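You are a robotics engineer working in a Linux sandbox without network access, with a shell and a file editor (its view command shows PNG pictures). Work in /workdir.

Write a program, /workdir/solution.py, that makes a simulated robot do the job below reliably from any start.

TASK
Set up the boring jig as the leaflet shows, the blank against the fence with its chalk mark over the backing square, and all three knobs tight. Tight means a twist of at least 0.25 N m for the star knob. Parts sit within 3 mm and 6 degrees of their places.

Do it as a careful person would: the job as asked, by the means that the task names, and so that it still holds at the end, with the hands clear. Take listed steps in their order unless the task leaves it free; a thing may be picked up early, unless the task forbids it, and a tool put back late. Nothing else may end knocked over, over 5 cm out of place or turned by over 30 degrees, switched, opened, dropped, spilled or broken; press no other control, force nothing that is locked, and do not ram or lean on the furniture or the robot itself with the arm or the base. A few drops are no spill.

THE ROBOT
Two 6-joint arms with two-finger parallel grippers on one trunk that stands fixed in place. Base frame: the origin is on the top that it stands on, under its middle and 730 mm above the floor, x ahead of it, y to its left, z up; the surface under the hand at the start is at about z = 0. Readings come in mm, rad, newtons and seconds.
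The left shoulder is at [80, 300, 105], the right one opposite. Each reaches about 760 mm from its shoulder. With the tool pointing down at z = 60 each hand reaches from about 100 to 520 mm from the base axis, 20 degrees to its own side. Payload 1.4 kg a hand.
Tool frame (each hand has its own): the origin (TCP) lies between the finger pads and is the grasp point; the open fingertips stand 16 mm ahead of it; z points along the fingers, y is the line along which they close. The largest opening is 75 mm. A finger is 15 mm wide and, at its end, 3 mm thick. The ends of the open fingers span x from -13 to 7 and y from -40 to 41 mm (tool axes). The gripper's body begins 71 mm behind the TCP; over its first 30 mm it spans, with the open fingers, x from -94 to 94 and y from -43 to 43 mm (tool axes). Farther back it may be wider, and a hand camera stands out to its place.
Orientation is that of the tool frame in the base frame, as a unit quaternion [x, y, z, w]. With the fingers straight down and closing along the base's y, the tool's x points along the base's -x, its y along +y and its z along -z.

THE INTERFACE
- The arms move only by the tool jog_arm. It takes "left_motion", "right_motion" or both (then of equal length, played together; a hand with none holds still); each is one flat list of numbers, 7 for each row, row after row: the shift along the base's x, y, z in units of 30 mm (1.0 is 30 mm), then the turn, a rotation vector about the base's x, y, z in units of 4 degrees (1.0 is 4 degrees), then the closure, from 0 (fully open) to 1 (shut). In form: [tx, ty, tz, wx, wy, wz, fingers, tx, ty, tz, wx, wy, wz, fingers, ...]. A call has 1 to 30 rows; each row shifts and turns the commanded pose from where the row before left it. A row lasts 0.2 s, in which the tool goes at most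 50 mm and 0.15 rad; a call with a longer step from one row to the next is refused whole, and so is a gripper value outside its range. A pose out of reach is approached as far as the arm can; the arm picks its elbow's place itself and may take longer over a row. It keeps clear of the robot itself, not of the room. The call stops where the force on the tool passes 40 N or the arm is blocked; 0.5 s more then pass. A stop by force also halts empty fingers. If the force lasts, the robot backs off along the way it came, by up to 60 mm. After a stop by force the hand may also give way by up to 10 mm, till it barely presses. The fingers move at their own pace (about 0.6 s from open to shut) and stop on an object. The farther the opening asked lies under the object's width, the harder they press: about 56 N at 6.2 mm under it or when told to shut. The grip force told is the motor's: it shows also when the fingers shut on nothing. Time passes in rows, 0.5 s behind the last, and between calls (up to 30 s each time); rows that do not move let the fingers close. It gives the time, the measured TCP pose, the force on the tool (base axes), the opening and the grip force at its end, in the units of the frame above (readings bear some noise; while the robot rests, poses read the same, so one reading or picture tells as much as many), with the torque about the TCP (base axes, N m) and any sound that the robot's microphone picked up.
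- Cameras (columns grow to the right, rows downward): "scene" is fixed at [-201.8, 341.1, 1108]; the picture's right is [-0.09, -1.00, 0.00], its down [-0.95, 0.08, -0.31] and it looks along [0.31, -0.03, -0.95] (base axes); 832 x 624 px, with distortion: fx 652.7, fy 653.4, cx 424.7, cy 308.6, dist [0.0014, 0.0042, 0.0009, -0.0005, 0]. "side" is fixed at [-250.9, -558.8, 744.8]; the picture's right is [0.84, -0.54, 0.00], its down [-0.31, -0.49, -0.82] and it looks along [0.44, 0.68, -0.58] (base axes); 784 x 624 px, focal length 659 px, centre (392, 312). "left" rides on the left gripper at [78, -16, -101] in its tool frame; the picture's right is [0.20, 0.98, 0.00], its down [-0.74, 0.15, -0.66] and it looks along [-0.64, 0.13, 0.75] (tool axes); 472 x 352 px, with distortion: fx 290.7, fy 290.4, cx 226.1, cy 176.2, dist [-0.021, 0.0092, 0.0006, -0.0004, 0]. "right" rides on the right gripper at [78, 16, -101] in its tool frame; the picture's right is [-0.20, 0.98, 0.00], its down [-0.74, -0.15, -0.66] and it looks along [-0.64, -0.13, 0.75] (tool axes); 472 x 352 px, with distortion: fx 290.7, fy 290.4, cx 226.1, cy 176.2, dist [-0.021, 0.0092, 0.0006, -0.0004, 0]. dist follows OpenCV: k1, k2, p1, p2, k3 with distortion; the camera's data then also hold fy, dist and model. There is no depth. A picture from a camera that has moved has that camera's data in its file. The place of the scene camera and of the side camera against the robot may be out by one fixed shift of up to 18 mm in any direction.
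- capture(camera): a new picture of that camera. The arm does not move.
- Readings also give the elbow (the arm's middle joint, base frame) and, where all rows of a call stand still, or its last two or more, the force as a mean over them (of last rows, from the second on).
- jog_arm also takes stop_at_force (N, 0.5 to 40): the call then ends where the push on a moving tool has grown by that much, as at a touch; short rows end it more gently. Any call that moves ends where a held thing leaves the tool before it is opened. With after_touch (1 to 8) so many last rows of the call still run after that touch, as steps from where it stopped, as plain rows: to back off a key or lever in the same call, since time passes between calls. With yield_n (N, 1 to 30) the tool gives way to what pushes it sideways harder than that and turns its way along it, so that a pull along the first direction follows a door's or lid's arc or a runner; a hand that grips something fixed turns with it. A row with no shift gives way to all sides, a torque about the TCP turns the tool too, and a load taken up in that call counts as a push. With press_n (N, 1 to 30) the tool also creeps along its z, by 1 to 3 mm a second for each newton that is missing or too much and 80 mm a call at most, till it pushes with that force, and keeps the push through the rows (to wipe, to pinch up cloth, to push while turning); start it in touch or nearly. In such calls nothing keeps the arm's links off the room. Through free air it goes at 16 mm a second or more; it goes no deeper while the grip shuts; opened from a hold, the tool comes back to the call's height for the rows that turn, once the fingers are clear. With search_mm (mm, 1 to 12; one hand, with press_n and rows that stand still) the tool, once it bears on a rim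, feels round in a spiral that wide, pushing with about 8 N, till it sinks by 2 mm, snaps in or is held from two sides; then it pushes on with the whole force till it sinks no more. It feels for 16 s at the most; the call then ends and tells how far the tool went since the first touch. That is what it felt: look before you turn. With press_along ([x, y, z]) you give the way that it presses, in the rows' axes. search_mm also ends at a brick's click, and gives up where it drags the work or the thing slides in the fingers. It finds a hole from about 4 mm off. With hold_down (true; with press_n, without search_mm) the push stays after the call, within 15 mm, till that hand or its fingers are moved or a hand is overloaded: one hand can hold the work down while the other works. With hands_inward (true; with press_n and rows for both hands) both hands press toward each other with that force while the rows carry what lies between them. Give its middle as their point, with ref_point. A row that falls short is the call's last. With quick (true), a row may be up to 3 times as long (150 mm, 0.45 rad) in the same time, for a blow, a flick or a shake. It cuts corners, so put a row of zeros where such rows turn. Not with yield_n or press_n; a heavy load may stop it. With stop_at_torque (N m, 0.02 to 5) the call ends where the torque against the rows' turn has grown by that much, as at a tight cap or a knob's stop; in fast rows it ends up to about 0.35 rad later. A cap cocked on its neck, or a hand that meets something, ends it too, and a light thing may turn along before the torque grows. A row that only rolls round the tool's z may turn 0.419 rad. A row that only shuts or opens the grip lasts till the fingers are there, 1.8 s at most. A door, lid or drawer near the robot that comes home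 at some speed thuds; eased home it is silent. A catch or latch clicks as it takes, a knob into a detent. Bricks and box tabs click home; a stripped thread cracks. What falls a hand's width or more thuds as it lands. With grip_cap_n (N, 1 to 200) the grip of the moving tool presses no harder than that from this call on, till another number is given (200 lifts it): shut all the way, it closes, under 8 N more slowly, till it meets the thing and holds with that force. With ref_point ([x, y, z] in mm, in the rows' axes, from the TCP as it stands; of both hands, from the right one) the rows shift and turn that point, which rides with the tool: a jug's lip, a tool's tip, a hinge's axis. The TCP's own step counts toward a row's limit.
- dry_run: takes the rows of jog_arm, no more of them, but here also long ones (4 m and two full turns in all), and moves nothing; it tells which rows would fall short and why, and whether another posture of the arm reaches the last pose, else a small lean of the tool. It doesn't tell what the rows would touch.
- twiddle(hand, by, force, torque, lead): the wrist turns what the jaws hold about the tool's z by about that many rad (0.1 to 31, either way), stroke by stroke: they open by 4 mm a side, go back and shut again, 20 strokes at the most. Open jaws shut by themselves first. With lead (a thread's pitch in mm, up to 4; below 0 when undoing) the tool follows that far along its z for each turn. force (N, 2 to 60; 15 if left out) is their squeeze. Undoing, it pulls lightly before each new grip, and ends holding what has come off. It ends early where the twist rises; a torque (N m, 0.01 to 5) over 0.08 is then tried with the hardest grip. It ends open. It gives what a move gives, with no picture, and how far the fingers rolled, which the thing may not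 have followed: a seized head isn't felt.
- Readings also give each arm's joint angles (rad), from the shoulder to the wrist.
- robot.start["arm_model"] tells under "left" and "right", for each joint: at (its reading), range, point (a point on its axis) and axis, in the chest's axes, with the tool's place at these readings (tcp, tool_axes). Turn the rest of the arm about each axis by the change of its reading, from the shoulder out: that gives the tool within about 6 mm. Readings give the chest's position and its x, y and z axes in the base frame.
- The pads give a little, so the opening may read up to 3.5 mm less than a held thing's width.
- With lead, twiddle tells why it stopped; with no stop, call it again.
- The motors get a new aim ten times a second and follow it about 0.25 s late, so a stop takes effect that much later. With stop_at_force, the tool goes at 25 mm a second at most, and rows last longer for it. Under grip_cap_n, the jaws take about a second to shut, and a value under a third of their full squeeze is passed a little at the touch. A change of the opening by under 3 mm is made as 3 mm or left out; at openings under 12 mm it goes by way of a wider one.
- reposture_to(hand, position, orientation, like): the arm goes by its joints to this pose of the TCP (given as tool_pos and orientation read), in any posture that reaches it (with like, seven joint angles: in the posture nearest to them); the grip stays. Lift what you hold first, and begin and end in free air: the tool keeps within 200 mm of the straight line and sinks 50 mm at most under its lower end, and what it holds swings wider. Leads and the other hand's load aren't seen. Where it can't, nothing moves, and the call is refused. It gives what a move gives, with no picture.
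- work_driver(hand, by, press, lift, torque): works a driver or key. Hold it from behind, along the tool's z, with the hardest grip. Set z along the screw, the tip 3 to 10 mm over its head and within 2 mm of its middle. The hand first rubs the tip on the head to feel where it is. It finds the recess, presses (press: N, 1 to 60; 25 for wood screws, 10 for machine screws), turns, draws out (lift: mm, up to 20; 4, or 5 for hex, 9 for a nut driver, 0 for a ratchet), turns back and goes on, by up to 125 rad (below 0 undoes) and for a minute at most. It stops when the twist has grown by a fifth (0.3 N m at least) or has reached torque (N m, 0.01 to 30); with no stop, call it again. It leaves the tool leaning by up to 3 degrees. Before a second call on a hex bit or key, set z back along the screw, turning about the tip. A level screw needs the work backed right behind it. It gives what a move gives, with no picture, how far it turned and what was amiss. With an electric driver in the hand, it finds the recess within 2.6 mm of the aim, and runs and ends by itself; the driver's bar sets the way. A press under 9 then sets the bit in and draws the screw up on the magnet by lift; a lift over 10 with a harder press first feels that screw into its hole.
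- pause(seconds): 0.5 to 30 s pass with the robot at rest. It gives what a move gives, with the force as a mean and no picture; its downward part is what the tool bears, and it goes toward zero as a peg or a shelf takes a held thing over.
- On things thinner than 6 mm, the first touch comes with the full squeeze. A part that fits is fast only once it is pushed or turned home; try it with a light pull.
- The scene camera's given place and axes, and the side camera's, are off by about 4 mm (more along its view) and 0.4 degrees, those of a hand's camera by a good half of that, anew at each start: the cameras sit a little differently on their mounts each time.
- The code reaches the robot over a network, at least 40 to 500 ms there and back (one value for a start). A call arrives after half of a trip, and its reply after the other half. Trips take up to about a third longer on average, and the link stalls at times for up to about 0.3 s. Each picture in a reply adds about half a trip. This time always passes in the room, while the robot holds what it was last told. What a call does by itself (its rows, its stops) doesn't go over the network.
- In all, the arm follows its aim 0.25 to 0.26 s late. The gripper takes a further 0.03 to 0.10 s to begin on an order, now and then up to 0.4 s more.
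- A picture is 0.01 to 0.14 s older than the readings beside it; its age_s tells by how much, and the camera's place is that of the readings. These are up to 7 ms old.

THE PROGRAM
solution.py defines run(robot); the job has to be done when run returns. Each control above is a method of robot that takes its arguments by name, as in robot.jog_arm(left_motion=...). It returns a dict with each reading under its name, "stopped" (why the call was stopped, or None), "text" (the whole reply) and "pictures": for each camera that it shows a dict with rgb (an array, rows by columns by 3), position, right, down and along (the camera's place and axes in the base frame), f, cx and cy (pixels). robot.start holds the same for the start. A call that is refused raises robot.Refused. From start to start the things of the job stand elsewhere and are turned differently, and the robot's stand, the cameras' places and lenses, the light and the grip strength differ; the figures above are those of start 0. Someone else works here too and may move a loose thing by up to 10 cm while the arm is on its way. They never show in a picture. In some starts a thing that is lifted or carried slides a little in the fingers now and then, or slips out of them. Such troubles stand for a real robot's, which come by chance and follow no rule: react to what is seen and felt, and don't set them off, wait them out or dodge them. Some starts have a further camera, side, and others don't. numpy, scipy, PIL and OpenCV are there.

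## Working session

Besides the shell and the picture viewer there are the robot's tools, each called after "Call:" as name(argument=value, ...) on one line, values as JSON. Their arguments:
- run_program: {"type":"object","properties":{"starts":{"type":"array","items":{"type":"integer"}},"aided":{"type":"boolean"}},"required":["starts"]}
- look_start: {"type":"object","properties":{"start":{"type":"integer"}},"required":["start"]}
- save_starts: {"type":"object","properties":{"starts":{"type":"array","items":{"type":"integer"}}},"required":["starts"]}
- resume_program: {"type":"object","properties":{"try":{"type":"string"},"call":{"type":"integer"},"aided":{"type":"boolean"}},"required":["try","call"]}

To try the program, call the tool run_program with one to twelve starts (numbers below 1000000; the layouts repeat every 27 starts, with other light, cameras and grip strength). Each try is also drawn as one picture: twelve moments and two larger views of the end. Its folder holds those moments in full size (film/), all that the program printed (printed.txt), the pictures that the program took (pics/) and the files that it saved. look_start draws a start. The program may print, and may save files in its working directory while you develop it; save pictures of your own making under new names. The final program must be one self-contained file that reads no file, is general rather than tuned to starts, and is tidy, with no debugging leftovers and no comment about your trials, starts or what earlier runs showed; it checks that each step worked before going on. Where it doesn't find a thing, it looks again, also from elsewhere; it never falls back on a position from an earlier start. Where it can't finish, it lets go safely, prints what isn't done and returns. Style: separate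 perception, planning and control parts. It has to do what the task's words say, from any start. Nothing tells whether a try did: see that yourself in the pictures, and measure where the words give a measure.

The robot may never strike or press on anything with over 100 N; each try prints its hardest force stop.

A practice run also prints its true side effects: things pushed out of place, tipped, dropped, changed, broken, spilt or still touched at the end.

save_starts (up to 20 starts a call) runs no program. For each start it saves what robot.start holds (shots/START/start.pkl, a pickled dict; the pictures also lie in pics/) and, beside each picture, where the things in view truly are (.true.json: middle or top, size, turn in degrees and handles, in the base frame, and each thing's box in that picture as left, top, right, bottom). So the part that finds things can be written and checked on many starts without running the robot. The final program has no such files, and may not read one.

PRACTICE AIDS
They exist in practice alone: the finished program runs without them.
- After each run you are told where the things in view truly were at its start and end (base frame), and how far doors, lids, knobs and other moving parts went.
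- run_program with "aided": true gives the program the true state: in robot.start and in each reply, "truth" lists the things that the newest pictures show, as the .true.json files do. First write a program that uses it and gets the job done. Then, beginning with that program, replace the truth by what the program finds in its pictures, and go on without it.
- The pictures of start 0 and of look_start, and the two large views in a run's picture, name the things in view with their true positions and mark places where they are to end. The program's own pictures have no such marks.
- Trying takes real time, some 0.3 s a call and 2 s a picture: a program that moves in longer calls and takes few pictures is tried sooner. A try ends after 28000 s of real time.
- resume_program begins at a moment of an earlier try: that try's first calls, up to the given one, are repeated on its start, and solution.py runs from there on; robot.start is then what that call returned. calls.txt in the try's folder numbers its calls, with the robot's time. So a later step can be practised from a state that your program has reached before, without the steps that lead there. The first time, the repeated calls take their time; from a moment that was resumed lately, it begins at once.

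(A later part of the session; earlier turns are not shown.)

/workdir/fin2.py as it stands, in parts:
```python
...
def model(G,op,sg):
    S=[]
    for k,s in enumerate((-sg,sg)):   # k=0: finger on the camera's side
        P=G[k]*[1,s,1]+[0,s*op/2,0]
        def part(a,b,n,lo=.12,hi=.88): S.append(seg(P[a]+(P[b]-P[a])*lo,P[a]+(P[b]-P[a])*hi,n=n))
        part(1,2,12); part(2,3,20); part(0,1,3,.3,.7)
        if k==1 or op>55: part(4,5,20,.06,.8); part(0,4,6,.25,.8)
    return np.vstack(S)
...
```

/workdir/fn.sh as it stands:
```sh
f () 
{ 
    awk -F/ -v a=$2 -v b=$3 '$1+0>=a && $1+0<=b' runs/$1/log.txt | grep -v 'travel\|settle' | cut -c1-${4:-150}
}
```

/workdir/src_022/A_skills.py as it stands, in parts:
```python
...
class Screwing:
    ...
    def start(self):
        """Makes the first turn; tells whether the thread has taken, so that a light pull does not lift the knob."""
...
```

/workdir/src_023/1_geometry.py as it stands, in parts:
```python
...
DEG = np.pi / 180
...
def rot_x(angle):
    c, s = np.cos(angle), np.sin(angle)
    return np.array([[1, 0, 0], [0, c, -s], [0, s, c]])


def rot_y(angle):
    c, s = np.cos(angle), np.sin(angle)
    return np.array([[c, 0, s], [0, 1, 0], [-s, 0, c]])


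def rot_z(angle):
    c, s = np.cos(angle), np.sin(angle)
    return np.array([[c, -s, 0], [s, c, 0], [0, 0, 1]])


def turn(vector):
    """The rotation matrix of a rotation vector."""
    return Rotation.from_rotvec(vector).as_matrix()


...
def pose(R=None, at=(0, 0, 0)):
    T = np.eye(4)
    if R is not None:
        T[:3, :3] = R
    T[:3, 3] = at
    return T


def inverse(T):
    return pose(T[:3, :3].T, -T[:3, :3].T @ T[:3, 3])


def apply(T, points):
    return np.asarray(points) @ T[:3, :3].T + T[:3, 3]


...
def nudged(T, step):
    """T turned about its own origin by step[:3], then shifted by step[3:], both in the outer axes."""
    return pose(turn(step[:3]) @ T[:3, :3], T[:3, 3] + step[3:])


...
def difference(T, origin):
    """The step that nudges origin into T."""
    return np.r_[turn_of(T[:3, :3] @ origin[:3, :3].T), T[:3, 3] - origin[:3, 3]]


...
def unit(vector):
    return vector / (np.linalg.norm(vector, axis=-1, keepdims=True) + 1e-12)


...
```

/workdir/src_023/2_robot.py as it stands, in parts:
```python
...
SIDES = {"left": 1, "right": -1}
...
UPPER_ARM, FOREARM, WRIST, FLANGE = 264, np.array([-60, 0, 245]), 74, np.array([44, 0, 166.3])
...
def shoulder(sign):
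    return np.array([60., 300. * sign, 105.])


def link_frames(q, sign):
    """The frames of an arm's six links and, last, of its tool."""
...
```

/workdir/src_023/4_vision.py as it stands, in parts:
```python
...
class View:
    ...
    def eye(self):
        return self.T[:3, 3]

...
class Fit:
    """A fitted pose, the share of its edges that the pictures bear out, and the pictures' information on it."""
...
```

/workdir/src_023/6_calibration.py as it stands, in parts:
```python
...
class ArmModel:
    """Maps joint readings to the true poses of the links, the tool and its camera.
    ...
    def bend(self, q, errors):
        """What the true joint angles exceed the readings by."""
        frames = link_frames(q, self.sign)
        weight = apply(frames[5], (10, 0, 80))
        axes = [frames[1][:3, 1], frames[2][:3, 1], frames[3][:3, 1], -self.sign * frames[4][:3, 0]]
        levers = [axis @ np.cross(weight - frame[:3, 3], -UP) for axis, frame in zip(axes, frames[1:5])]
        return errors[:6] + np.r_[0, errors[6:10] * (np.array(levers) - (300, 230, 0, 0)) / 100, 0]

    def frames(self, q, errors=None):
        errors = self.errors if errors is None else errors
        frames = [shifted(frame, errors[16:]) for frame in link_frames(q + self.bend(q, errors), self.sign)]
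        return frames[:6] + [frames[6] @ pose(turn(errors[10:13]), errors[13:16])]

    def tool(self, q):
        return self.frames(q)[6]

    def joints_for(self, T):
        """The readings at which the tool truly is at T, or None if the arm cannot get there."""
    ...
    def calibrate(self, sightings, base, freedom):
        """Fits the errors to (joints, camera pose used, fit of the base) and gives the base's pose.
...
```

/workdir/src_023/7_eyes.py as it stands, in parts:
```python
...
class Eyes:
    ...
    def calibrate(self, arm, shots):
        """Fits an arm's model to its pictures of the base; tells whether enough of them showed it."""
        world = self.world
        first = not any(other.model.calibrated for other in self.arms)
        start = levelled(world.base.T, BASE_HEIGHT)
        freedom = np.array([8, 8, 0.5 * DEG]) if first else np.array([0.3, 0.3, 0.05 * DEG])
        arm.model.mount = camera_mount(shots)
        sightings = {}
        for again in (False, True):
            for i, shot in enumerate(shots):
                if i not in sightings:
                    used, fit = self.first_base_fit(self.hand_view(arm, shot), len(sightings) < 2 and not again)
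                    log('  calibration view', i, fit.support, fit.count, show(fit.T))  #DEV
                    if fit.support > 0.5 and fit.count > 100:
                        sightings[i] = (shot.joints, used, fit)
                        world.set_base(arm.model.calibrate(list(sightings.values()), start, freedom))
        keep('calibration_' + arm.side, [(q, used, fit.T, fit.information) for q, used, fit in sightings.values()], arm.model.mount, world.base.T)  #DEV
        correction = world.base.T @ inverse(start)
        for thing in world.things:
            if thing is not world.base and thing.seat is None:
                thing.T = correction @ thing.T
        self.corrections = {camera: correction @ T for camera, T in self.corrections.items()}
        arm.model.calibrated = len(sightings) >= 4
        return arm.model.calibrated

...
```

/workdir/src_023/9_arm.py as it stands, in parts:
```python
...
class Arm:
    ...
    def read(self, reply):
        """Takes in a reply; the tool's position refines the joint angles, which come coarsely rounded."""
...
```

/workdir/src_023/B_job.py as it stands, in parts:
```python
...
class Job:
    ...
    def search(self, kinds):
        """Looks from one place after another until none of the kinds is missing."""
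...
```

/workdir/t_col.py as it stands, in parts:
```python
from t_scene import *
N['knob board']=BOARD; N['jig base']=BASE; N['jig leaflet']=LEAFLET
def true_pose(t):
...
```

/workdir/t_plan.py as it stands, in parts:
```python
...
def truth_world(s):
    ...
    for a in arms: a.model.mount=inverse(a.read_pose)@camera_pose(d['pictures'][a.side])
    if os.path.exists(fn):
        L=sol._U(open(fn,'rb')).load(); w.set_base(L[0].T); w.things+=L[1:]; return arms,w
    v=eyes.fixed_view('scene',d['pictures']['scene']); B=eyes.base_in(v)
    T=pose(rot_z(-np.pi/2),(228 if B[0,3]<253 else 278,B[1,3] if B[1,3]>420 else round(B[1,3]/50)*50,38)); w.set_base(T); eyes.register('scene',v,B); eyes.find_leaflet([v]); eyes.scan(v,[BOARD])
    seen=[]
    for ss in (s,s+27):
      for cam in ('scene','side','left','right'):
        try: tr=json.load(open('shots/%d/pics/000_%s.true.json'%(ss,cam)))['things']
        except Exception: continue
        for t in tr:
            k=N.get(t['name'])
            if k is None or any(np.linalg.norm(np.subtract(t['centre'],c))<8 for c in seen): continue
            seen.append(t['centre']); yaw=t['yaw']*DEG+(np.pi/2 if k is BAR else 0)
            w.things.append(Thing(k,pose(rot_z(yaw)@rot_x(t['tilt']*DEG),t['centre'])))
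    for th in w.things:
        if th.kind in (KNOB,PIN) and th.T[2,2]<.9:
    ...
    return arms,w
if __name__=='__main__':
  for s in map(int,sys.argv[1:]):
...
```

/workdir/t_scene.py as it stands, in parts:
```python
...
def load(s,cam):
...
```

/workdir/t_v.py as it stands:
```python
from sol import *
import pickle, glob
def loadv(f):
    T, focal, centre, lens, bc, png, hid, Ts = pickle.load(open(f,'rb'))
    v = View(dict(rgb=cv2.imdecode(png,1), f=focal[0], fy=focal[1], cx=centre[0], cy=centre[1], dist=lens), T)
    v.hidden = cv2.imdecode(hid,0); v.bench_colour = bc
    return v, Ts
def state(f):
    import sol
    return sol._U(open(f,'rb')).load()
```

```bash
cd /workdir && cat > t_cal.py <<'E'
from t_v import *
import json,re
def truebase(st):
    for cam in ('scene','side','left','right'):
        for s in (st%27, st%27+27):
            try: d=json.load(open('shots/%d/pics/000_%s.true.json'%(s,cam)))
            except Exception: continue
            for t in (d if isinstance(d,list) else d['things']):
                if t['name']=='jig base': return pose(rot_z(t['yaw']*DEG),(*t['centre'][:2],38))
def data():
  for f in sorted(glob.glob('runs/02[2-9]_*/calibration_*.pkl')):
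    st=int(re.search(r'start(\d+)',f)[1]); side='left' if 'left' in f else 'right'
    S,mount,B=pickle.load(open(f,'rb'))
    yield f,st,side,[(q,u,Fit(T,1,1,I)) for q,u,T,I in S],mount,B,truebase(st)
if __name__=='__main__':
  q0=np.array([0.007,0.449,1.34,1.379,1.567,0.009])
  for f,st,side,S,mount,B,TB in data():
    if TB is None: print(f,'no truth'); continue
    m=ArmModel(SIDES[side]); m.mount=mount; m.SPREAD=m.SPREAD.copy(); m.SPREAD[16:]=30; m.SPREAD[:6]=4*DEG
    for _ in range(2): m.calibrate(S,TB,np.array([.3,.3,.3*DEG]))
    e=m.errors; d=difference(m.tool(q0),link_frames(q0,m.sign)[6])
    qm=np.mean([s[0] for s in S],0); d2=difference(m.tool(qm),link_frames(qm,m.sign)[6])
    print(f[5:-4].replace('calibration_','').ljust(19),np.degrees(e[:6]).round(1),'shift',e[16:].round(0),'tcp0',d[3:].round(0),'mean',d2[3:].round(0),'base',(B-TB)[:2,3].round(0))
E
python3 t_cal.py
```

```text
runs/022_start1/calibration_left.pkl no truth
runs/022_start1/calibration_right.pkl no truth
runs/022_start11/calibration_left.pkl no truth
runs/022_start12/calibration_left.pkl no truth
022_start24/left    [-0.1 -0.  -0.5 -1.2 -0.6  2.7] shift [-7.  4. -1.] tcp0 [1. 0. 0.] mean [1. 2. 3.] base [ 4. -2.]
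runs/022_start25/calibration_left.pkl no truth
runs/022_start3/calibration_left.pkl no truth
runs/022_start8/calibration_left.pkl no truth
runs/022_start8/calibration_right.pkl no truth
022_start9/left     [ 0.1  0.5 -0.5  0.4  0.7  4.6] shift [-1.  3. -0.] tcp0 [ 1.  1. -1.] mean [-2.  1. -0.] base [-3. -3.]
022_start9/right    [-0.4  0.1  1.  -1.  -1.4 -1.7] shift [-2. -2.  5.] tcp0 [-1. -1. -2.] mean [-2. -1.  0.] base [-3. -3.]
runs/023_start109/calibration_left.pkl no truth
runs/023_start109/calibration_right.pkl no truth
runs/023_start111/calibration_left.pkl no truth
runs/023_start113/calibration_left.pkl no truth
runs/023_start113/calibration_right.pkl no truth
023_start114/left   [ 0.9 -0.6  0.8 -3.3  2.8  0.9] shift [-11.  -2.   3.] tcp0 [ 1. -0. -0.] mean [ 1. -5.  2.] base [6. 1.]
023_start114/right  [-0.2  0.2 -0.3 -1.   1.5  0.3] shift [-9.  3. -1.] tcp0 [-3. -2. -1.] mean [-2.  5.  1.] base [6. 1.]
runs/023_start120/calibration_left.pkl no truth
023_start121/left   [-0.   0.3 -0.4 -2.3  1.6  1.8] shift [-15.  -1.  -1.] tcp0 [-2.  2. -2.] mean [-5. -8.  3.] base [13. -0.]
023_start121/right  [ 0.3  0.3 -0.3  0.7  0.5  3.3] shift [ 0. -3. -0.] tcp0 [-0. -0. -1.] mean [-2. -2.  0.] base [13. -0.]
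023_start132/left   [-0.  -0.1 -0.6 -1.  -0.6  2.6] shift [-7.  4. -1.] tcp0 [1. 0. 1.] mean [1. 2. 3.] base [ 9. -1.]
runs/023_start134/calibration_left.pkl no truth
runs/023_start134/calibration_right.pkl no truth
```

```bash
cd /workdir && sed -i 's/mount,B,truebase(st)/mount,B,pose(rot_z(-np.pi\/2),(228 if B[0,3]<253 else 278,round(B[1,3]\/50)*50,38))/' t_cal.py && python3 t_cal.py
```

```text
022_start1/left     [ 0.5  0.1 -0.1  3.   2.   2.1] shift [11. -0. -3.] tcp0 [1. 1. 0.] mean [ 6. 11. -6.] base [-5.  1.]
022_start1/right    [-0.   0.2  0.2  0.2  0.5  0. ] shift [1. 1. 0.] tcp0 [-0. -0. -1.] mean [ 0. -1. -0.] base [-5.  1.]
022_start11/left    [-0.3 -0.4  0.2  2.8 -0.4  2.8] shift [12.  3. -3.] tcp0 [1. 1. 1.] mean [-0. -1. -0.] base [-7.  0.]
022_start12/left    [ 0.4 -0.2  0.3 -0.9  1.5  1.7] shift [-3. -0.  0.] tcp0 [1. 0. 1.] mean [-0.  1.  3.] base [ 1. -2.]
022_start24/left    [-0.1 -0.  -0.5 -1.2 -0.6  2.7] shift [-7.  4. -1.] tcp0 [1. 0. 0.] mean [1. 2. 3.] base [ 4. -2.]
022_start25/left    [ 0.2 -0.3  1.5 -1.2 -0.8  1.2] shift [1. 2. 2.] tcp0 [ 2. -2. -1.] mean [-1. -1.  1.] base [-2.  1.]
022_start3/left     [ 0.1 -0.1  0.4  1.7 -0.2 -1.3] shift [8. 0. 0.] tcp0 [ 0.  1. -0.] mean [ 1. -4. -0.] base [-5.  3.]
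022_start8/left     [ 0.2  0.2 -0.5  1.6  0.8  0.6] shift [ 4.  2. -2.] tcp0 [ 0.  2. -0.] mean [ 1.  7. -3.] base [-0.  1.]
022_start8/right    [ 0.5  0.  -0.  -1.5  2.3 -4.3] shift [-8.  7.  1.] tcp0 [-1. -0.  0.] mean [1. 7. 4.] base [-0.  1.]
022_start9/left     [ 0.1  0.5 -0.5  0.4  0.7  4.6] shift [-1.  3. -0.] tcp0 [ 1.  1. -1.] mean [-2.  1. -0.] base [-3. -3.]
022_start9/right    [-0.4  0.1  1.  -1.  -1.4 -1.7] shift [-2. -2.  5.] tcp0 [-1. -1. -2.] mean [-2. -1.  0.] base [-3. -3.]
023_start109/left   [ 0.3  0.4 -0.5  3.3  2.   2.1] shift [10. -0. -6.] tcp0 [-0.  2. -0.] mean [ 5. 11. -5.] base [-7.  1.]
023_start109/right  [ 0.   0.2  0.7 -0.2  0.4  0.1] shift [1. 1. 3.] tcp0 [ 0. -0. -0.] mean [ 0. -1.  1.] base [-7.  1.]
023_start111/left   [ 0.  -0.2  0.2  2.1 -0.2 -1.6] shift [ 9.  1. -2.] tcp0 [ 1.  2. -0.] mean [ 0. -4. -0.] base [-6. -5.]
023_start113/left   [ 0.1 -0.  -0.7  5.1  0.6 -2.9] shift [17. -3. -8.] tcp0 [0. 1. 0.] mean [11. 16. -6.] base [-15.   0.]
023_start113/right  [-0.2  1.2 -1.4 -1.   0.3 -1.9] shift [-11.   0.   0.] tcp0 [-0. -2. -4.] mean [-5.  8.  1.] base [-15.   0.]
023_start114/left   [ 0.9 -0.6  0.8 -3.3  2.8  0.9] shift [-11.  -2.   3.] tcp0 [ 1. -0. -0.] mean [ 1. -5.  2.] base [6. 1.]
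023_start114/right  [-0.2  0.2 -0.3 -1.   1.5  0.3] shift [-9.  3. -1.] tcp0 [-3. -2. -1.] mean [-2.  5.  1.] base [6. 1.]
023_start120/left   [ 0.4 -0.3  0.1 -0.7  1.5  1.7] shift [-3. -1. -2.] tcp0 [ 1. -0.  1.] mean [-0.  0.  2.] base [4. 2.]
023_start121/left   [-0.   0.3 -0.4 -2.3  1.6  1.8] shift [-15.  -1.  -1.] tcp0 [-2.  2. -2.] mean [-5. -8.  3.] base [13. -0.]
023_start121/right  [ 0.3  0.3 -0.3  0.7  0.5  3.3] shift [ 0. -3. -0.] tcp0 [-0. -0. -1.] mean [-2. -2.  0.] base [13. -0.]
023_start132/left   [-0.  -0.1 -0.6 -1.  -0.6  2.6] shift [-7.  4. -1.] tcp0 [1. 0. 1.] mean [1. 2. 3.] base [ 9. -1.]
023_start134/left   [ 0.  -1.   0.6 -1.6 -0.3 -1.4] shift [-4. -0.  2.] tcp0 [1. 0. 4.] mean [1. 1. 0.] base [ 0. -1.]
023_start134/right  [ 0.1 -0.9  2.6  5.3  0.  -0.1] shift [22. -5. 12.] tcp0 [-12.  -6.   5.] mean [ 14. -33. -15.] base [ 0. -0.]
```

```bash
cd /workdir && cat > t_cal2.py <<'E'
from t_cal import *
import sys
def truth(st):
    P={}
    for s in (st%27, st%27+27):
      for f in glob.glob('shots/%d/pics/000_*.true.json'%s):
        d=json.load(open(f))
        for t in (d if isinstance(d,list) else d['things']):
            if t['name'] in ('washer','stop pin','heel block','star knob','backing square','clamp bar') and t['tilt']<5: P[tuple(t['centre'])]=t['name']
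    return np.array(list(P))
def variant(side,S,mount,B,q0,spread,anchor,free):
    m=ArmModel(SIDES[side]); m.mount=mount; SP=m.SPREAD.copy(); SP[:6]=np.array(spread[:6])*DEG; SP[6:10]=spread[6]; SP[16:]=25 if anchor else 5
    noise = np.diag(np.r_[np.full(3, 0.13 * DEG), np.full(3, 0.35)] ** 2)
    W = [np.linalg.cholesky(np.linalg.inv(np.linalg.inv(fit.information + 1e-6 * np.eye(6)) + noise)).T for _, _, fit in S]
    at=lambda x: nudged(B, np.r_[0, 0, x[2], x[0], x[1], 0])
    def mis(x):
        t=[(x[3:]-m.USUAL)/SP,x[:3]/free]
        if anchor: t.append((m.frames(q0,x[3:])[6]-link_frames(q0,m.sign)[6])[:3,3]/anchor)
        for (q,u,fit),w in zip(S,W): t.append(w@difference(u@inverse(m.frames(q,x[3:])[6]@mount)@at(x[:3]),fit.T))
        return np.concatenate(t)
    sc=np.r_[free,SP]; x=least_squares(mis,np.r_[0,0,0,m.USUAL],x_scale=sc,max_nfev=8).x
    r=least_squares(mis,x,x_scale=sc,loss='soft_l1',f_scale=2,max_nfev=10); m.errors=r.x[3:]
    return m,at(r.x[:3]),r.cost
V={'old':((2.5,)*6+(.004,),0),'new':((1,1,1,3,3,3,.004),1.5),'tight':((.5,.5,.6,3,3,3,.003),1.),'tighter':((.4,.4,.4,3,3,3,.002),.7)}
tot={k:[] for k in V}
for f,st,side,S,mount,B,TB in data():
    run=f.rsplit('/',1)[0]
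    if '023' not in run: continue
    sts=sorted(glob.glob(run+'/state_*.pkl')); h=state(sts[-1])['hands']; arm=[a for a in h.arms if a.side==side][0]
    if not arm.model.calibrated: continue
    q0=np.delete(pickle.load(open('shots/%d/start.pkl'%(st%27),'rb'))[side+'_joint angles'],2)
    P=truth(st); obs=[]
    for g in sorted(glob.glob(run+'/v_*_study.pkl')):
        d=pickle.load(open(g,'rb')); cam,T=d[0],d[-1][0]
        if abs(d[1][0]-0)==0: continue
        tool=cam@inverse(mount); q=arm.model.joints_for(tool)
        # which camera: the left one has its centre on the other side
        at=apply(TB@inverse(B),T[:3,3]); i=np.linalg.norm(P-at,axis=1).argmin()
        calls=open(run+'/calls.txt').read().splitlines(); n=int(g.split('v_')[1][:4])
        line=[l for l in calls if re.match(r'\s*%d\b'%n,l)]
        if q is None or np.linalg.norm(P[i]-at)>9 or not line or side not in line[0]: continue
        obs.append((q,unit(apply(inverse(cam),T[:3,3])),P[i]))
    if len(obs)<3: continue
    out=[]
    for k,(sp,an) in V.items():
        m,Bn,c=variant(side,S,mount,B,q0,sp,an,np.array([15,15,.5*DEG]))
        e=[]
        for q,ray,p in obs:
            loc=apply(inverse(m.tool(q)@mount),apply(Bn@inverse(TB),p)); e.append(np.linalg.norm(loc-ray*(loc@ray)))
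        tot[k]+=e; out.append('%s %.1f/%.1f c%.0f b%s'%(k,np.median(e),np.max(e),c,(Bn-TB)[:2,3].round(0)))
    print(run[5:],side,len(obs),' | '.join(out))
print({k:(np.median(v).round(2),np.percentile(v,90).round(2)) for k,v in tot.items()})
E
head -30 runs/023_start134/calls.txt | tail -8 | cut -c1-150; python3 t_cal2.py
```

```text
23 74.1 s capture
24 88.6 s jog_arm
25 88.6 s capture
26 89.0 s dry_run
27 89.1 s dry_run
28 92.4 s jog_arm
29 92.5 s capture
30 93.6 s jog_arm
numpy/_core/fromnumeric.py:3860: RuntimeWarning: Mean of empty slice.
  return _methods._mean(a, axis=axis, dtype=dtype,
numpy/_core/_methods.py:144: RuntimeWarning: invalid value encountered in scalar divide
  ret = ret.dtype.type(ret / rcount)
Traceback (most recent call last):
  File "/workdir/t_cal2.py", line 52, in <module>
    print({k:(np.median(v).round(2),np.percentile(v,90).round(2)) for k,v in tot.items()})
                                    ~~~~~~~~~~~~~^^^^^^
IndexError: index -1 is out of bounds for axis 0 with size 0
```

```bash
cd /workdir && ls runs/023_start134/pics | head -12 | tr '\n' ' '; python3 - <<'E'
s=open('t_cal2.py').read()
s=s.replace("""        calls=open(run+'/calls.txt').read().splitlines(); n=int(g.split('v_')[1][:4])
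        line=[l for l in calls if re.match(r'\\s*%d\\b'%n,l)]
""","""        c=pickle.load(open('shots/%d/start.pkl'%(st%27),'rb'))
        if 'cx' not in dir(arm): 
            js=sorted(glob.glob(run+'/pics/*_%s.json'%side)); arm.cx=json.load(open(js[0])); arm.cx=arm.cx.get('cx')
""").replace("or not line or side not in line[0]","or abs(d[2][0]-arm.cx)>.01")
open('t_cal2.py','w').write(s)
E
python3 t_cal2.py 2>&1 | tail -20
```

```text
000_left.json 000_left.png 000_right.json 000_right.png 000_scene.json 000_scene.png 000_side.json 000_side.png 003_left.json 003_left.png 005_left.json 005_left.png 023_start111 left 20 old 1.5/4.7 c24 b[-8. -2.] | new 1.5/4.7 c24 b[-0. -1.] | tight 1.5/3.9 c25 b[-0. -1.] | tighter 1.5/2.9 c26 b[-0. -1.]
023_start113 left 13 old 1.2/7.4 c17 b[-18.   2.] | new 1.1/7.4 c17 b[-1. -0.] | tight 1.2/7.4 c17 b[-0. -0.] | tighter 1.3/7.5 c18 b[-0. -1.]
023_start113 right 10 old 5.0/8.0 c49 b[ 9. -0.] | new 4.8/7.1 c52 b[1. 2.] | tight 4.5/6.4 c57 b[0. 1.] | tighter 4.3/5.8 c63 b[0. 1.]
023_start114 left 17 old 1.0/3.5 c21 b[10.  1.] | new 1.1/3.6 c21 b[-1.  0.] | tight 1.2/3.7 c23 b[-0. -1.] | tighter 1.3/3.9 c26 b[ 0. -1.]
023_start114 right 3 old 2.1/2.3 c22 b[11. -4.] | new 2.1/2.3 c22 b[4. 2.] | tight 2.1/2.4 c23 b[3. 2.] | tighter 2.1/2.4 c24 b[3. 1.]
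023_start120 left 22 old 0.8/2.4 c11 b[4. 2.] | new 0.7/2.1 c12 b[ 5. -0.] | tight 0.6/2.2 c13 b[ 5. -1.] | tighter 0.7/2.2 c15 b[ 5. -1.]
023_start132 left 18 old 0.8/1.9 c9 b[ 7. -4.] | new 0.7/1.8 c9 b[-1. -0.] | tight 0.7/1.8 c10 b[-1. -0.] | tighter 0.7/1.8 c11 b[-1. -0.]
023_start134 left 6 old 3.3/4.9 c24 b[ 4. -1.] | new 2.0/5.0 c25 b[-1. -5.] | tight 2.0/5.1 c26 b[-0. -5.] | tighter 2.1/5.1 c27 b[ 0. -5.]
{'old': (np.float64(1.24), np.float64(3.63)), 'new': (np.float64(1.14), np.float64(3.69)), 'tight': (np.float64(1.22), np.float64(3.77)), 'tighter': (np.float64(1.31), np.float64(3.3))}
```

```bash
cd /workdir && cat > t_cal3.py <<'E'
from t_cal import *
import sys
src=open('t_cal2.py').read(); exec(src[src.index('def variant'):src.index("V={")])
for f,st,side,S,mount,B,TB in data():
    if not any(a in f for a in sys.argv[1:]): continue
    q0=np.delete(pickle.load(open('shots/%d/start.pkl'%(st%27),'rb'))[side+'_joint angles'],2)
    m,Bn,c=variant(side,S,mount,B,q0,(1,1,1,3,3,3,.004),1.5,np.array([15,15,.5*DEG]))
    print(f,c,np.degrees(m.errors[:6]),m.errors[6:10]*1000,np.degrees(m.errors[10:13]),m.errors[13:])
    for q,u,fit in S:
        d=difference(u@inverse(m.tool(q)@mount)@Bn,fit.T); sd=np.sqrt(np.diag(np.linalg.inv(fit.information)))
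        print('  ',np.degrees(q).round(0),np.degrees(d[:3]),d[3:],sd[3:])
E
python3 t_cal3.py 113/calibration_right 134/calibration_left 111/; . fn.sh;  f 023_start113 82 200 150 | grep -v "dry run\|examine" | cut -c1-125 | head -70
```

```text
runs/023_start111/calibration_left.pkl 24.183520299979076 [ 0.12 -0.18  0.14  2.09 -0.16 -1.59] [ 5.92 -0.    8.83  6.85] [ 0.13 -0.12  0.03] [-0.73  0.14 -0.98  8.12 -0.32 -2.39]
   [-32.   3.  99.  78.  90.  -2.] [-0.13 -0.19 -0.18] [ 0.25 -0.47 -0.03] [0.08 0.09 0.18]
   [-29. -26. 112.  79.  91. -59.] [-0.19  0.01  0.03] [-0.48  0.52 -0.25] [0.16 0.13 0.24]
   [ -9. -12. 112.  80.  90. -98.] [-0.   -0.13  0.03] [0.42 0.31 0.58] [0.16 0.12 0.33]
   [-37.   5.  97.  78.  90. -97.] [ 0.01 -0.26 -0.09] [-0.02 -0.39  0.06] [0.1  0.11 0.18]
   [-32. -34. 137.  47.  95. -93.] [-0.02 -0.    0.01] [-0.08 -0.17  0.45] [0.09 0.11 0.21]
   [-47. -36. 125.  61.  88. 103.] [-0.4  -0.15  0.24] [-0.4   1.22 -0.18] [0.11 0.13 0.31]
   [-50.   5.  96.  78.  90. 100.] [-0.15 -0.16 -0.14] [ 0.12 -0.66 -0.63] [0.15 0.1  0.24]
   [-19. -28. 112.  80.  89.  71.] [-0.07 -0.04  0.1 ] [-0.1   0.2   0.18] [0.13 0.18 0.28]
runs/023_start113/calibration_right.pkl 51.946145423423516 [-0.18  1.1  -1.06 -1.2   0.26 -1.84] [3.86 4.38 8.37 7.4 ] [-0.06 -0.11 -0.04] [ -0.5    0.71   0.73 -10.21   2.47   0.96]
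   [57.  9. 92. 80. 90. -3.] [-0.15 -0.01 -0.28] [ 0.49 -0.25  0.08] [0.09 0.11 0.23]
   [67.  9. 82. 74. 90. 67.] [-0.08 -0.16 -0.09] [ 0.01 -0.17  0.27] [0.16 0.13 0.3 ]
   [ 50.  -2. 103.  79.  90. 110.] [-0.01 -0.27 -0.35] [0.29 0.05 0.32] [0.11 0.12 0.29]
   [ 64. -34. 138.  30.  88.  95.] [-0.23  0.25  0.29] [-1.27 -0.43  2.54] [0.29 0.19 0.49]
   [ 67. -28. 121.  57.  91.   6.] [0.01 0.02 0.27] [-0.49 -0.16  0.29] [0.28 0.45 0.39]
   [  73.  -27.  134.   43.   94. -108.] [-0.25 -0.47  0.29] [ 0.44  0.18 -0.72] [0.12 0.15 0.3 ]
   [  66.  -10.  102.   73.   91. -114.] [-0.   -0.35  0.16] [-1.57  1.65 -0.61] [0.13 0.12 0.25]
   [  72.   26.   69.   85.   90. -108.] [-0.11 -0.42 -0.46] [ 0.13 -0.34 -0.1 ] [0.13 0.1  0.29]
runs/023_start134/calibration_left.pkl 24.974529576919412 [ 0.23 -0.54  0.06 -1.14 -0.27 -1.42] [3.51 0.34 5.44 6.35] [-0.03  0.08  0.02] [-0.94  0.15 -0.11 -5.18 -4.31 -0.73]
   [-15. -17. 116.  81.  90. -45.] [-0.3  -0.19  0.05] [-0.02 -0.    0.06] [0.09 0.1  0.17]
   [ 31. -16. 115.  81.  90. -29.] [ 0.59 -0.25  0.02] [-0.07  0.22  0.36] [0.14 0.09 0.27]
   [ -4. -21. 118.  83.  90.  26.] [ 0.1  -0.21 -0.17] [-0.1  -0.2  -0.32] [0.1  0.1  0.23]
   [-29. -16. 115.  81.  90.  31.] [-0.51 -0.17 -0.08] [-0.02 -0.17  0.57] [0.19 0.11 0.33]
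   [-12. -27. 122.  85.  90.  78.] [-0.15  0.02  0.04] [-0.05 -0.12  0.08] [0.1  0.15 0.22]
   [ 14. -20. 118.  82.  90.  74.] [ 0.33 -0.09  0.1 ] [0.02 0.27 0.  ] [0.1  0.12 0.19]
   [-35. -26. 122.  84.  90. 115.] [-0.36 -0.04  0.06] [-0.04  0.36 -0.12] [0.13 0.11 0.3 ]
   [ -12.  -25.  121.   84.   90. -102.] [-0.17 -0.04  0.05] [0.07 0.04 0.05] [0.1  0.13 0.19]
   [  35.  -27.  122.   84.   90. -115.] [ 0.72 -0.24 -0.13] [ 0.19 -0.28  0.53] [0.21 0.09 0.36]
83/145  plan right -12 2.39 65 False 0.0 [103. -48.   6.]
89/177     creep [ 1.43 -0.13 -4.55] [-0.3  0.   3.3]
90/178     creep [ 1.49 -0.54 -4.25] [-3.  -0.2  5.9]
91/179     creep [ 1.39 -0.56 -3.88] [-4.6 -0.5  8.1]
93/182 TROUBLE the fingers met something on their way down
98/187  plan right 12 1.65 65 True 12.0 [-30.  10.  -6.]
103/201     creep [ 1.07 -0.4  -1.98] [ 1.  -0.6 -0.4]
104/202     creep [ 1.1  -0.28 -0.8 ] [0.1 3.8 1.9]
105/203     creep [-0.07 -0.14 -0.5 ] [-0.4  3.2  0.8]
106/205     gripped 49.0 50 51.2
109/213   base 0.64 0.72 477 [-2.06  1.71 -0.39  0.23  0.46  0.  ]
109/213   in hand 0.58 124 [ 0.47 -0.14 -0.13] [-0.1  -0.92  0.27]
111/219     gauge [ 1.29 -0.98 -2.42] [-0.4 -1.3  0.7]
115/224   base 0.68 0.72 420 [ 0.47 -0.08 -0.35  0.04  0.37 -0.07]
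118/232     peck (0, 0) [ 0.49  0.61 -0.26] [1.  2.1 4.2]
121/238     peck (0, 0) [ 0.13  0.39 -0.33] [-1.1 -2.1  1.3]
125/246     peck (0.9, 0) [ 0.63  0.51 -0.49] [-0.6 -0.3  3.4]
129/254     peck (-0.9, 0) [ 0.13 -0.06 -7.62] [-0.5  1.9  0.3]
130/257     lower [ 0.13 -0.87  0.21] [1.1 2.9 2.1]
135/262   base 0.63 0.73 553 [-0.09 -0.19  0.11  0.23  0.5  -0.1 ]
135/262   seen backing square 0.63 137 [-0.7  -1.04  1.12] free 0.7 [-0.74 -1.33  1.56] [ 0.95 -0.04 -0.13]
135/262 STEP fence
137/267  plan right 16 0.23 55 True 40.0 [ 0.  53.4 15. ]
143/280     creep [ 0.55  0.74 -0.86] [-0.9 -0.9  1.7]
144/282     gripped 39.6 40 50.9
147/288   base 0.69 0.76 281 [ 0.12 -2.03 -0.3   0.01  0.12 -0.21]
147/288   in hand 0.4 227 [-0.03  0.18 -0.02] [-0.08 -0.17 -0.09]
147/288   or slid 0.41 231 [-0.96  0.2   0.3 ] [-0.09 -0.13 -0.11]
150/294   base 0.68 0.75 309 [ 0.74  0.08 -0.22 -0.02  0.39 -0.26]
153/302     peck (0, 0) [ 0.66  0.13 -0.72] [-0.8 -0.1 -0.2]
156/308     peck (0, 0) [ 0.48 -0.01 -1.4 ] [-0.7  0.8  0. ]
159/314     peck (0.9, 0) [ 0.97 -0.1  -1.08] [2.5 2.3 2.5]
162/320     peck (-0.9, 0) [ 0.5  -0.27 -1.65] [-0.3  0.1 -0.9]
165/323   base 0.67 0.72 331 [-0.23 -0.49  0.05  0.02  0.16 -0.33]
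165/323   in hand 0.44 190 [-0.23  0.22 -0.14] [-0.07 -0.29 -0.59]
165/323   or slid 0.46 194 [-4.43  0.15  1.28] [-0.01  0.01 -0.44]
167/326   base 0.67 0.73 311 [ 0.17  0.53 -0.03  0.03  0.37 -0.17]
168/330     peck (0, 0) [-0.19 -0.38 -2.35] [-0.3  2.1  0. ]
172/338     peck (0, 0.9) [ 0.58  0.46 -1.81] [-0.9 -0.5  0.4]
175/344     peck (0, -0.9) [ 0.52 -0.32 -2.67] [-0.3  0.5  0.1]
176/347     lower [ 1.16  0.06 36.15] [0.2 0.5 1.7]
177/350     lower [ 1.27 -0.03 35.01] [-1.8 -1.6  0.8]
178/352     lower [ 0.94  0.35 34.15] [1.  1.8 3.8]
179/355     lower [ 1.05  0.04 32.84] [0.4 1.5 1.5]
180/357     lower [ 1.16  0.05 31.98] [0.5 1.1 2.1]
181/360     lower [ 1.05  0.22 30.85] [-0.5  0.2  0.9]
182/363     lower [ 1.37 -0.03 29.19] [-0.5 -0.7  1.2]
183/365     lower [ 1.36 -0.06 27.7 ] [-0.2  0.3  1.1]
185/368   base 0.66 0.73 329 [-0.14 -0.32  0.27 -0.02  0.07 -0.54]
185/368   in hand 0.11 191 [-0.09  0.49  0.12] [-0.   -0.77 -0.16]
185/368   or slid 0.44 200 [ 3.88 -0.03 -2.23] [0.22 5.39 0.58]
187/372   base 0.67 0.76 286 [-0.68  1.   -0.52 -0.02  0.34 -0.16]
190/380     peck (0, 0) [-0.22 -0.55 -0.66] [ 0.2 -0.7 -0.1]
193/386     peck (1, 1) [ 0.76 -0.09 -1.06] [-1.8 -0.8 -0.5]
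197/394     peck (-1, -1) [ 0.24 -0.19 -1.35] [-0.4  0.7  0.3]
```

```bash
cd /workdir && cat > t_cal4.py <<'E'
from t_cal import *
import sys
src=open('t_cal2.py').read(); exec(src[src.index('def truth'):src.index("def variant")])
def chain(q,sign,x,m):
    # x: 19 usual + 2 base tilt + 4x2 misalignments + 3 link lengths
    q=q+m.bend(q,x); T=pose(turn(np.r_[x[19:21],0]),shoulder(sign)+x[16:19])
    steps=(pose(rot_z(-sign*q[0])),pose(turn([x[21],0,0])@rot_y(q[1]),(20,0,0)),pose(turn([x[22],0,x[23]])@rot_y(q[2]),(0,0,UPPER_ARM+x[27])),pose(turn([x[24],0,x[25]])@rot_y(q[3]),FOREARM+(0,0,x[28])),
      pose(turn([0,0,x[26]])@rot_x(-sign*(q[4]-np.pi/2)),(0,0,WRIST+x[29])),pose(rot_z(-sign*q[5])),pose(at=FLANGE),pose(turn(x[10:13]),x[13:16]))
    for s in steps: T=T@s
    return T
def variant(side,S,mount,B,q0,j,tilt,mis_,ln,anchor=1.5):
    m=ArmModel(SIDES[side]); SP=np.r_[m.SPREAD,[tilt*DEG]*2,[mis_*DEG]*6,[ln]*3]; SP[:3]=j*DEG; SP[3:6]=3*DEG; SP[16:19]=25; U=np.r_[m.USUAL,np.zeros(11)]; free=np.array([15,15,.5*DEG])
    noise = np.diag(np.r_[np.full(3, 0.13 * DEG), np.full(3, 0.35)] ** 2)
    W = [np.linalg.cholesky(np.linalg.inv(np.linalg.inv(fit.information + 1e-6 * np.eye(6)) + noise)).T for _, _, fit in S]
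    at=lambda x: nudged(B, np.r_[0, 0, x[2], x[0], x[1], 0]); sc=np.r_[free,SP]; U=np.r_[0,0,0,U]
    def mis(y):
        x=U+y*sc
        t=[y,(chain(q0,m.sign,x[3:],m)-link_frames(q0,m.sign)[6])[:3,3]/anchor]
        for (q,u,fit),w in zip(S,W): t.append(w@difference(u@inverse(chain(q,m.sign,x[3:],m)@mount)@at(x[:3]),fit.T))
        return np.concatenate(t)
    y=least_squares(mis,np.zeros(len(sc)),max_nfev=5).x
    r=least_squares(mis,y,loss='soft_l1',f_scale=2,max_nfev=4); x=U+r.x*sc
    return (lambda q: chain(q,m.sign,x[3:],m)),at(x[:3]),r.cost,x[3:]
V={'none':(1,1e-4,1e-4,1e-3),'tilt':(1,1,1e-4,1e-3),'mis':(1,1e-4,.4,1e-3),'both':(1,1,.4,1e-3),'all':(1,1,.4,1.5)}
if __name__=='__main__':
  tot={k:[] for k in V}; cs={k:[] for k in V}
  for f,st,side,S,mount,B,TB in data():
    run=f.rsplit('/',1)[0]
    if '022' in run: continue
    sts=sorted(glob.glob(run+'/state_*.pkl')); h=state(sts[-1])['hands']; arm=[a for a in h.arms if a.side==side][0]
    if not arm.model.calibrated: continue
    q0=np.delete(pickle.load(open('shots/%d/start.pkl'%(st%27),'rb'))[side+'_joint angles'],2)
    P=truth(st); obs=[]; cx=json.load(open(run+'/pics/000_%s.json'%side))['cx']
    for g in sorted(glob.glob(run+'/v_*_study.pkl')):
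        d=pickle.load(open(g,'rb')); cam,T=d[0],d[-1][0]
        q=arm.model.joints_for(cam@inverse(mount))
        at=apply(TB@inverse(B),T[:3,3]); i=np.linalg.norm(P-at,axis=1).argmin()
        if q is None or np.linalg.norm(P[i]-at)>9 or abs(d[2][0]-cx)>.01: continue
        obs.append((q,unit(apply(inverse(cam),T[:3,3])),P[i]))
    out=[]
    for k,a in V.items():
        tool,Bn,c,x=variant(side,S,mount,B,q0,*a); e=[]
        for q,ray,p in obs:
            loc=apply(inverse(tool(q)@mount),apply(Bn@inverse(TB),p)); e.append(np.linalg.norm(loc-ray*(loc@ray)))
        tot[k]+=e; cs[k].append(c); out.append('%s %.1f c%.0f'%(k,np.median(e+[1e-9]*(not e)),c)+(' %s %s'%(np.degrees(x[19:21]).round(1),np.degrees(x[:3]).round(1)) if k=='tilt' else ''))
    print(run[10:],side[0],len(obs),' | '.join(out),flush=True)
  print({k:(np.median(v).round(2),np.percentile(v,90).round(2),np.mean(cs[k]).round(1)) for k,v in tot.items()})
E
python3 t_cal4.py 2>&1 | tail -20
```

```text
tart109 l 0 none 0.0 c25 | tilt 0.0 c15 [-0.2 -0.8] [-0.1  0.9 -0.2] | mis 0.0 c19 | both 0.0 c14 | all 0.0 c12
tart109 r 2 none 1.6 c21 | tilt 0.8 c13 [ 0.1 -0.7] [0.4 0.7 0.5] | mis 1.3 c16 | both 0.9 c12 | all 1.0 c11
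tart111 l 20 none 1.5 c24 | tilt 0.9 c11 [-0.3 -0.7] [ 0.3  0.3 -0.1] | mis 1.6 c13 | both 1.5 c7 | all 1.5 c7
tart113 l 13 none 1.1 c17 | tilt 1.1 c12 [-0.  -0.4] [ 0.3  0.1 -0.4] | mis 1.2 c12 | both 1.0 c11 | all 1.8 c9
tart113 r 10 none 4.8 c52 | tilt 0.7 c21 [-0.  -1.4] [-0.3  1.5  0.1] | mis 3.7 c32 | both 1.1 c20 | all 1.3 c19
tart114 l 17 none 1.1 c21 | tilt 0.7 c8 [-0.3 -1.1] [0.9 0.5 0.5] | mis 1.3 c16 | both 0.8 c7 | all 0.9 c7
tart114 r 3 none 2.1 c22 | tilt 1.7 c13 [-0.1 -0.7] [-0.4  0.4  0.1] | mis 1.1 c14 | both 1.1 c10 | all 1.2 c10
tart120 l 22 none 0.7 c12 | tilt 0.7 c6 [-0.1 -0.6] [-0.1  0.3 -0. ] | mis 0.7 c12 | both 0.7 c5 | all 0.7 c5
tart121 l 2 none 1.7 c55 | tilt 3.5 c16 [-0.1 -1.8] [-0.1  1.2  0.3] | mis 3.4 c21 | both 4.0 c10 | all 4.1 c9
tart121 r 2 none 1.6 c25 | tilt 1.6 c11 [-0.2 -0.7] [ 0.2  0.6 -0.1] | mis 1.1 c15 | both 1.3 c9 | all 1.4 c9
tart132 l 18 none 0.7 c9 | tilt 0.7 c7 [ 0.  -0.4] [ 0.   0.3 -0.6] | mis 0.7 c9 | both 0.7 c7 | all 0.7 c7
tart134 l 6 none 2.0 c25 | tilt 1.8 c6 [ 0. -1.] [0.3 0.3 0.3] | mis 2.0 c25 | both 1.9 c6 | all 1.8 c6
{'none': (np.float64(1.19), np.float64(3.62), np.float64(25.7)), 'tilt': (np.float64(0.84), np.float64(1.92), np.float64(11.5)), 'mis': (np.float64(1.16), np.float64(3.73), np.float64(17.0)), 'both': (np.float64(0.97), np.float64(2.35), np.float64(9.9)), 'all': (np.float64(1.02), np.float64(2.34), np.float64(9.4))}
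```

```bash
cd /workdir && cat > t_cal5.py <<'E'
from t_cal4 import *
X=[]
for f,st,side,S,mount,B,TB in data():
    if len(S)<7: continue
    q0=np.delete(pickle.load(open('shots/%d/start.pkl'%(st%27),'rb'))[side+'_joint angles'],2)
    tool,Bn,c,x=variant(side,S,mount,B,q0,1,1,1e-4,1e-3,1.5); sg=SIDES[side]
    d=(tool(q0)-link_frames(q0,sg)[6])[:3,3]
    r=np.r_[np.degrees(x[:6]),x[6:10]*1000,np.degrees(x[10:13]),x[13:16],d,np.degrees(x[19:21])]; X.append(r)
    print(f[5:-4].replace('calibration_','').replace('start','')[:9].ljust(9),'%2.0f'%c,np.degrees(q0).round(0)[:3],r[:3].round(1),r[6:10].round(0),r[13:16].round(1),r[-2:].round(1),(Bn-TB)[:2,3].round(0))
X=np.array(X); print(X.mean(0)); print(X.std(0))
E
python3 t_cal5.py
```

```text
022_1/lef 15 [ 0. 26. 76.] [-0.   0.6  0.2] [ 2. -1.  8.  9.] [-1.1  0.  -1.4] [-0.1 -0.8] [ 1. -2.]
022_1/rig  8 [ 0. 27. 74.] [0.5 0.4 0.2] [ 1. -1.  5.  8.] [-0.7  0.1 -1.5] [-0.2 -0.7] [-3. -1.]
022_11/le  6 [ 0. 26. 75.] [-0.   0.4  0.1] [ 4. -1.  6.  6.] [-1.2  0.2  0.1] [-0.2 -0.7] [-1. -1.]
022_12/le  7 [-62.  21.  84.] [0.5 0.4 0.1] [ 2. -0.  7.  6.] [-0.8 -0.1 -1.6] [-0.2 -0.6] [ 2. -2.]
022_24/le  7 [ 0. 26. 76.] [-0.1  0.3 -0.5] [ 2. -0.  4.  9.] [-1.2  0.1 -0.7] [ 0.1 -0.3] [-1. -0.]
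022_25/le  9 [-62.  21.  83.] [-0.5  0.3  1.2] [ 3. -0.  6.  8.] [-1.   0.  -3.5] [ 0.2 -0.8] [-1.  0.]
022_3/lef  6 [ 0. 26. 76.] [0.1 0.3 0.2] [ 2. -0.  7.  7.] [-0.9  0.1 -0.6] [-0.1 -0.5] [-1. -0.]
022_8/lef 10 [ 0. 26. 76.] [-0.1  0.7  0. ] [ 1. -1.  7.  8.] [-0.9  0.1 -0.9] [-0.  -1.1] [ 0. -2.]
022_8/rig 11 [ 0. 27. 74.] [0.7 0.9 0.1] [ 4. -4.  8.  6.] [-0.7  0.1 -1.8] [ 0.2 -1. ] [-1. -1.]
022_9/lef 27 [ 0. 26. 77.] [ 0.2  0.5 -0.1] [ 2. -1.  8.  8.] [-0.8  0.  -0.5] [ 0.3 -0.6] [-3.  1.]
022_9/rig 11 [ 0. 27. 74.] [-0.5  1.   0.6] [ 1. -1.  6.  7.] [-0.9  0.1 -0.6] [ 0.  -1.2] [-0.  1.]
023_109/l 15 [ 0. 26. 76.] [-0.1  0.9 -0.2] [ 2. -1.  7.  7.] [-0.8 -0.1 -2.9] [-0.2 -0.8] [ 1. -2.]
023_109/r 13 [ 0. 27. 74.] [0.4 0.7 0.5] [ 2. -0.  7.  7.] [-0.9  0.1 -1.2] [ 0.1 -0.7] [-3. -1.]
023_111/l 11 [ 0. 26. 76.] [ 0.3  0.3 -0.1] [ 2. -1.  7.  6.] [-0.6 -0.  -1.1] [-0.3 -0.7] [-1. -0.]
023_113/l 12 [ 0. 26. 77.] [ 0.3  0.1 -0.4] [2. 0. 6. 9.] [-0.7  0.1 -1.9] [-0.  -0.4] [-2.  0.]
023_113/r 21 [ 0. 27. 73.] [-0.3  1.5  0.1] [ 1. -1.  7.  7.] [-0.7  0.2 -1.3] [-0.  -1.4] [-1.  0.]
023_114/l  8 [ 0. 26. 76.] [0.9 0.5 0.5] [ 2. -1.  3.  5.] [-0.9  0.2  0.6] [-0.3 -1.1] [-1. -1.]
023_114/r 13 [ 0. 27. 74.] [-0.4  0.4  0.1] [ 2. -1.  5.  9.] [-0.8  0.1 -1.8] [-0.1 -0.7] [3. 1.]
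023_120/l  6 [-62.  21.  84.] [-0.1  0.3 -0. ] [ 1. -2.  5.  9.] [-0.9 -0.  -2.4] [-0.1 -0.6] [ 6. -1.]
023_121/l 16 [ 0. 26. 77.] [-0.1  1.2  0.3] [ 2. -2.  6.  8.] [-1.4 -0.  -1.4] [-0.1 -1.8] [ 0. -1.]
023_121/r 11 [ 0. 27. 74.] [ 0.2  0.6 -0.1] [ 2. -1.  5.  7.] [-0.8 -0.  -0.6] [-0.2 -0.7] [-0.  0.]
023_132/l  7 [ 0. 26. 76.] [ 0.   0.3 -0.6] [ 3. -0.  4.  8.] [-0.9  0.1 -0.6] [ 0.  -0.4] [-1. -0.]
023_134/l  6 [-62.  21.  85.] [0.3 0.3 0.3] [-1. -1.  4.  7.] [-0.9  0.2  0. ] [ 0. -1.] [-0. -5.]
023_134/r 219 [ 1. 24. 73.] [0.1 0.2 2.2] [  4.   3.   8. -13.] [ 0.9 -1.9 10.1] [ 1.  -0.1] [11.  7.]
[ 0.1   0.55  0.19  0.3   0.3   0.67  1.99 -0.77  6.1   6.49  0.04 -0.05 -0.01 -0.82 -0.01 -0.73 -0.01  0.    0.77 -0.01 -0.78]
[0.35 0.33 0.54 2.23 1.02 2.08 1.1  1.09 1.36 4.29 0.05 0.08 0.03 0.4  0.4  2.44 0.09 0.04 0.97 0.27 0.35]
```

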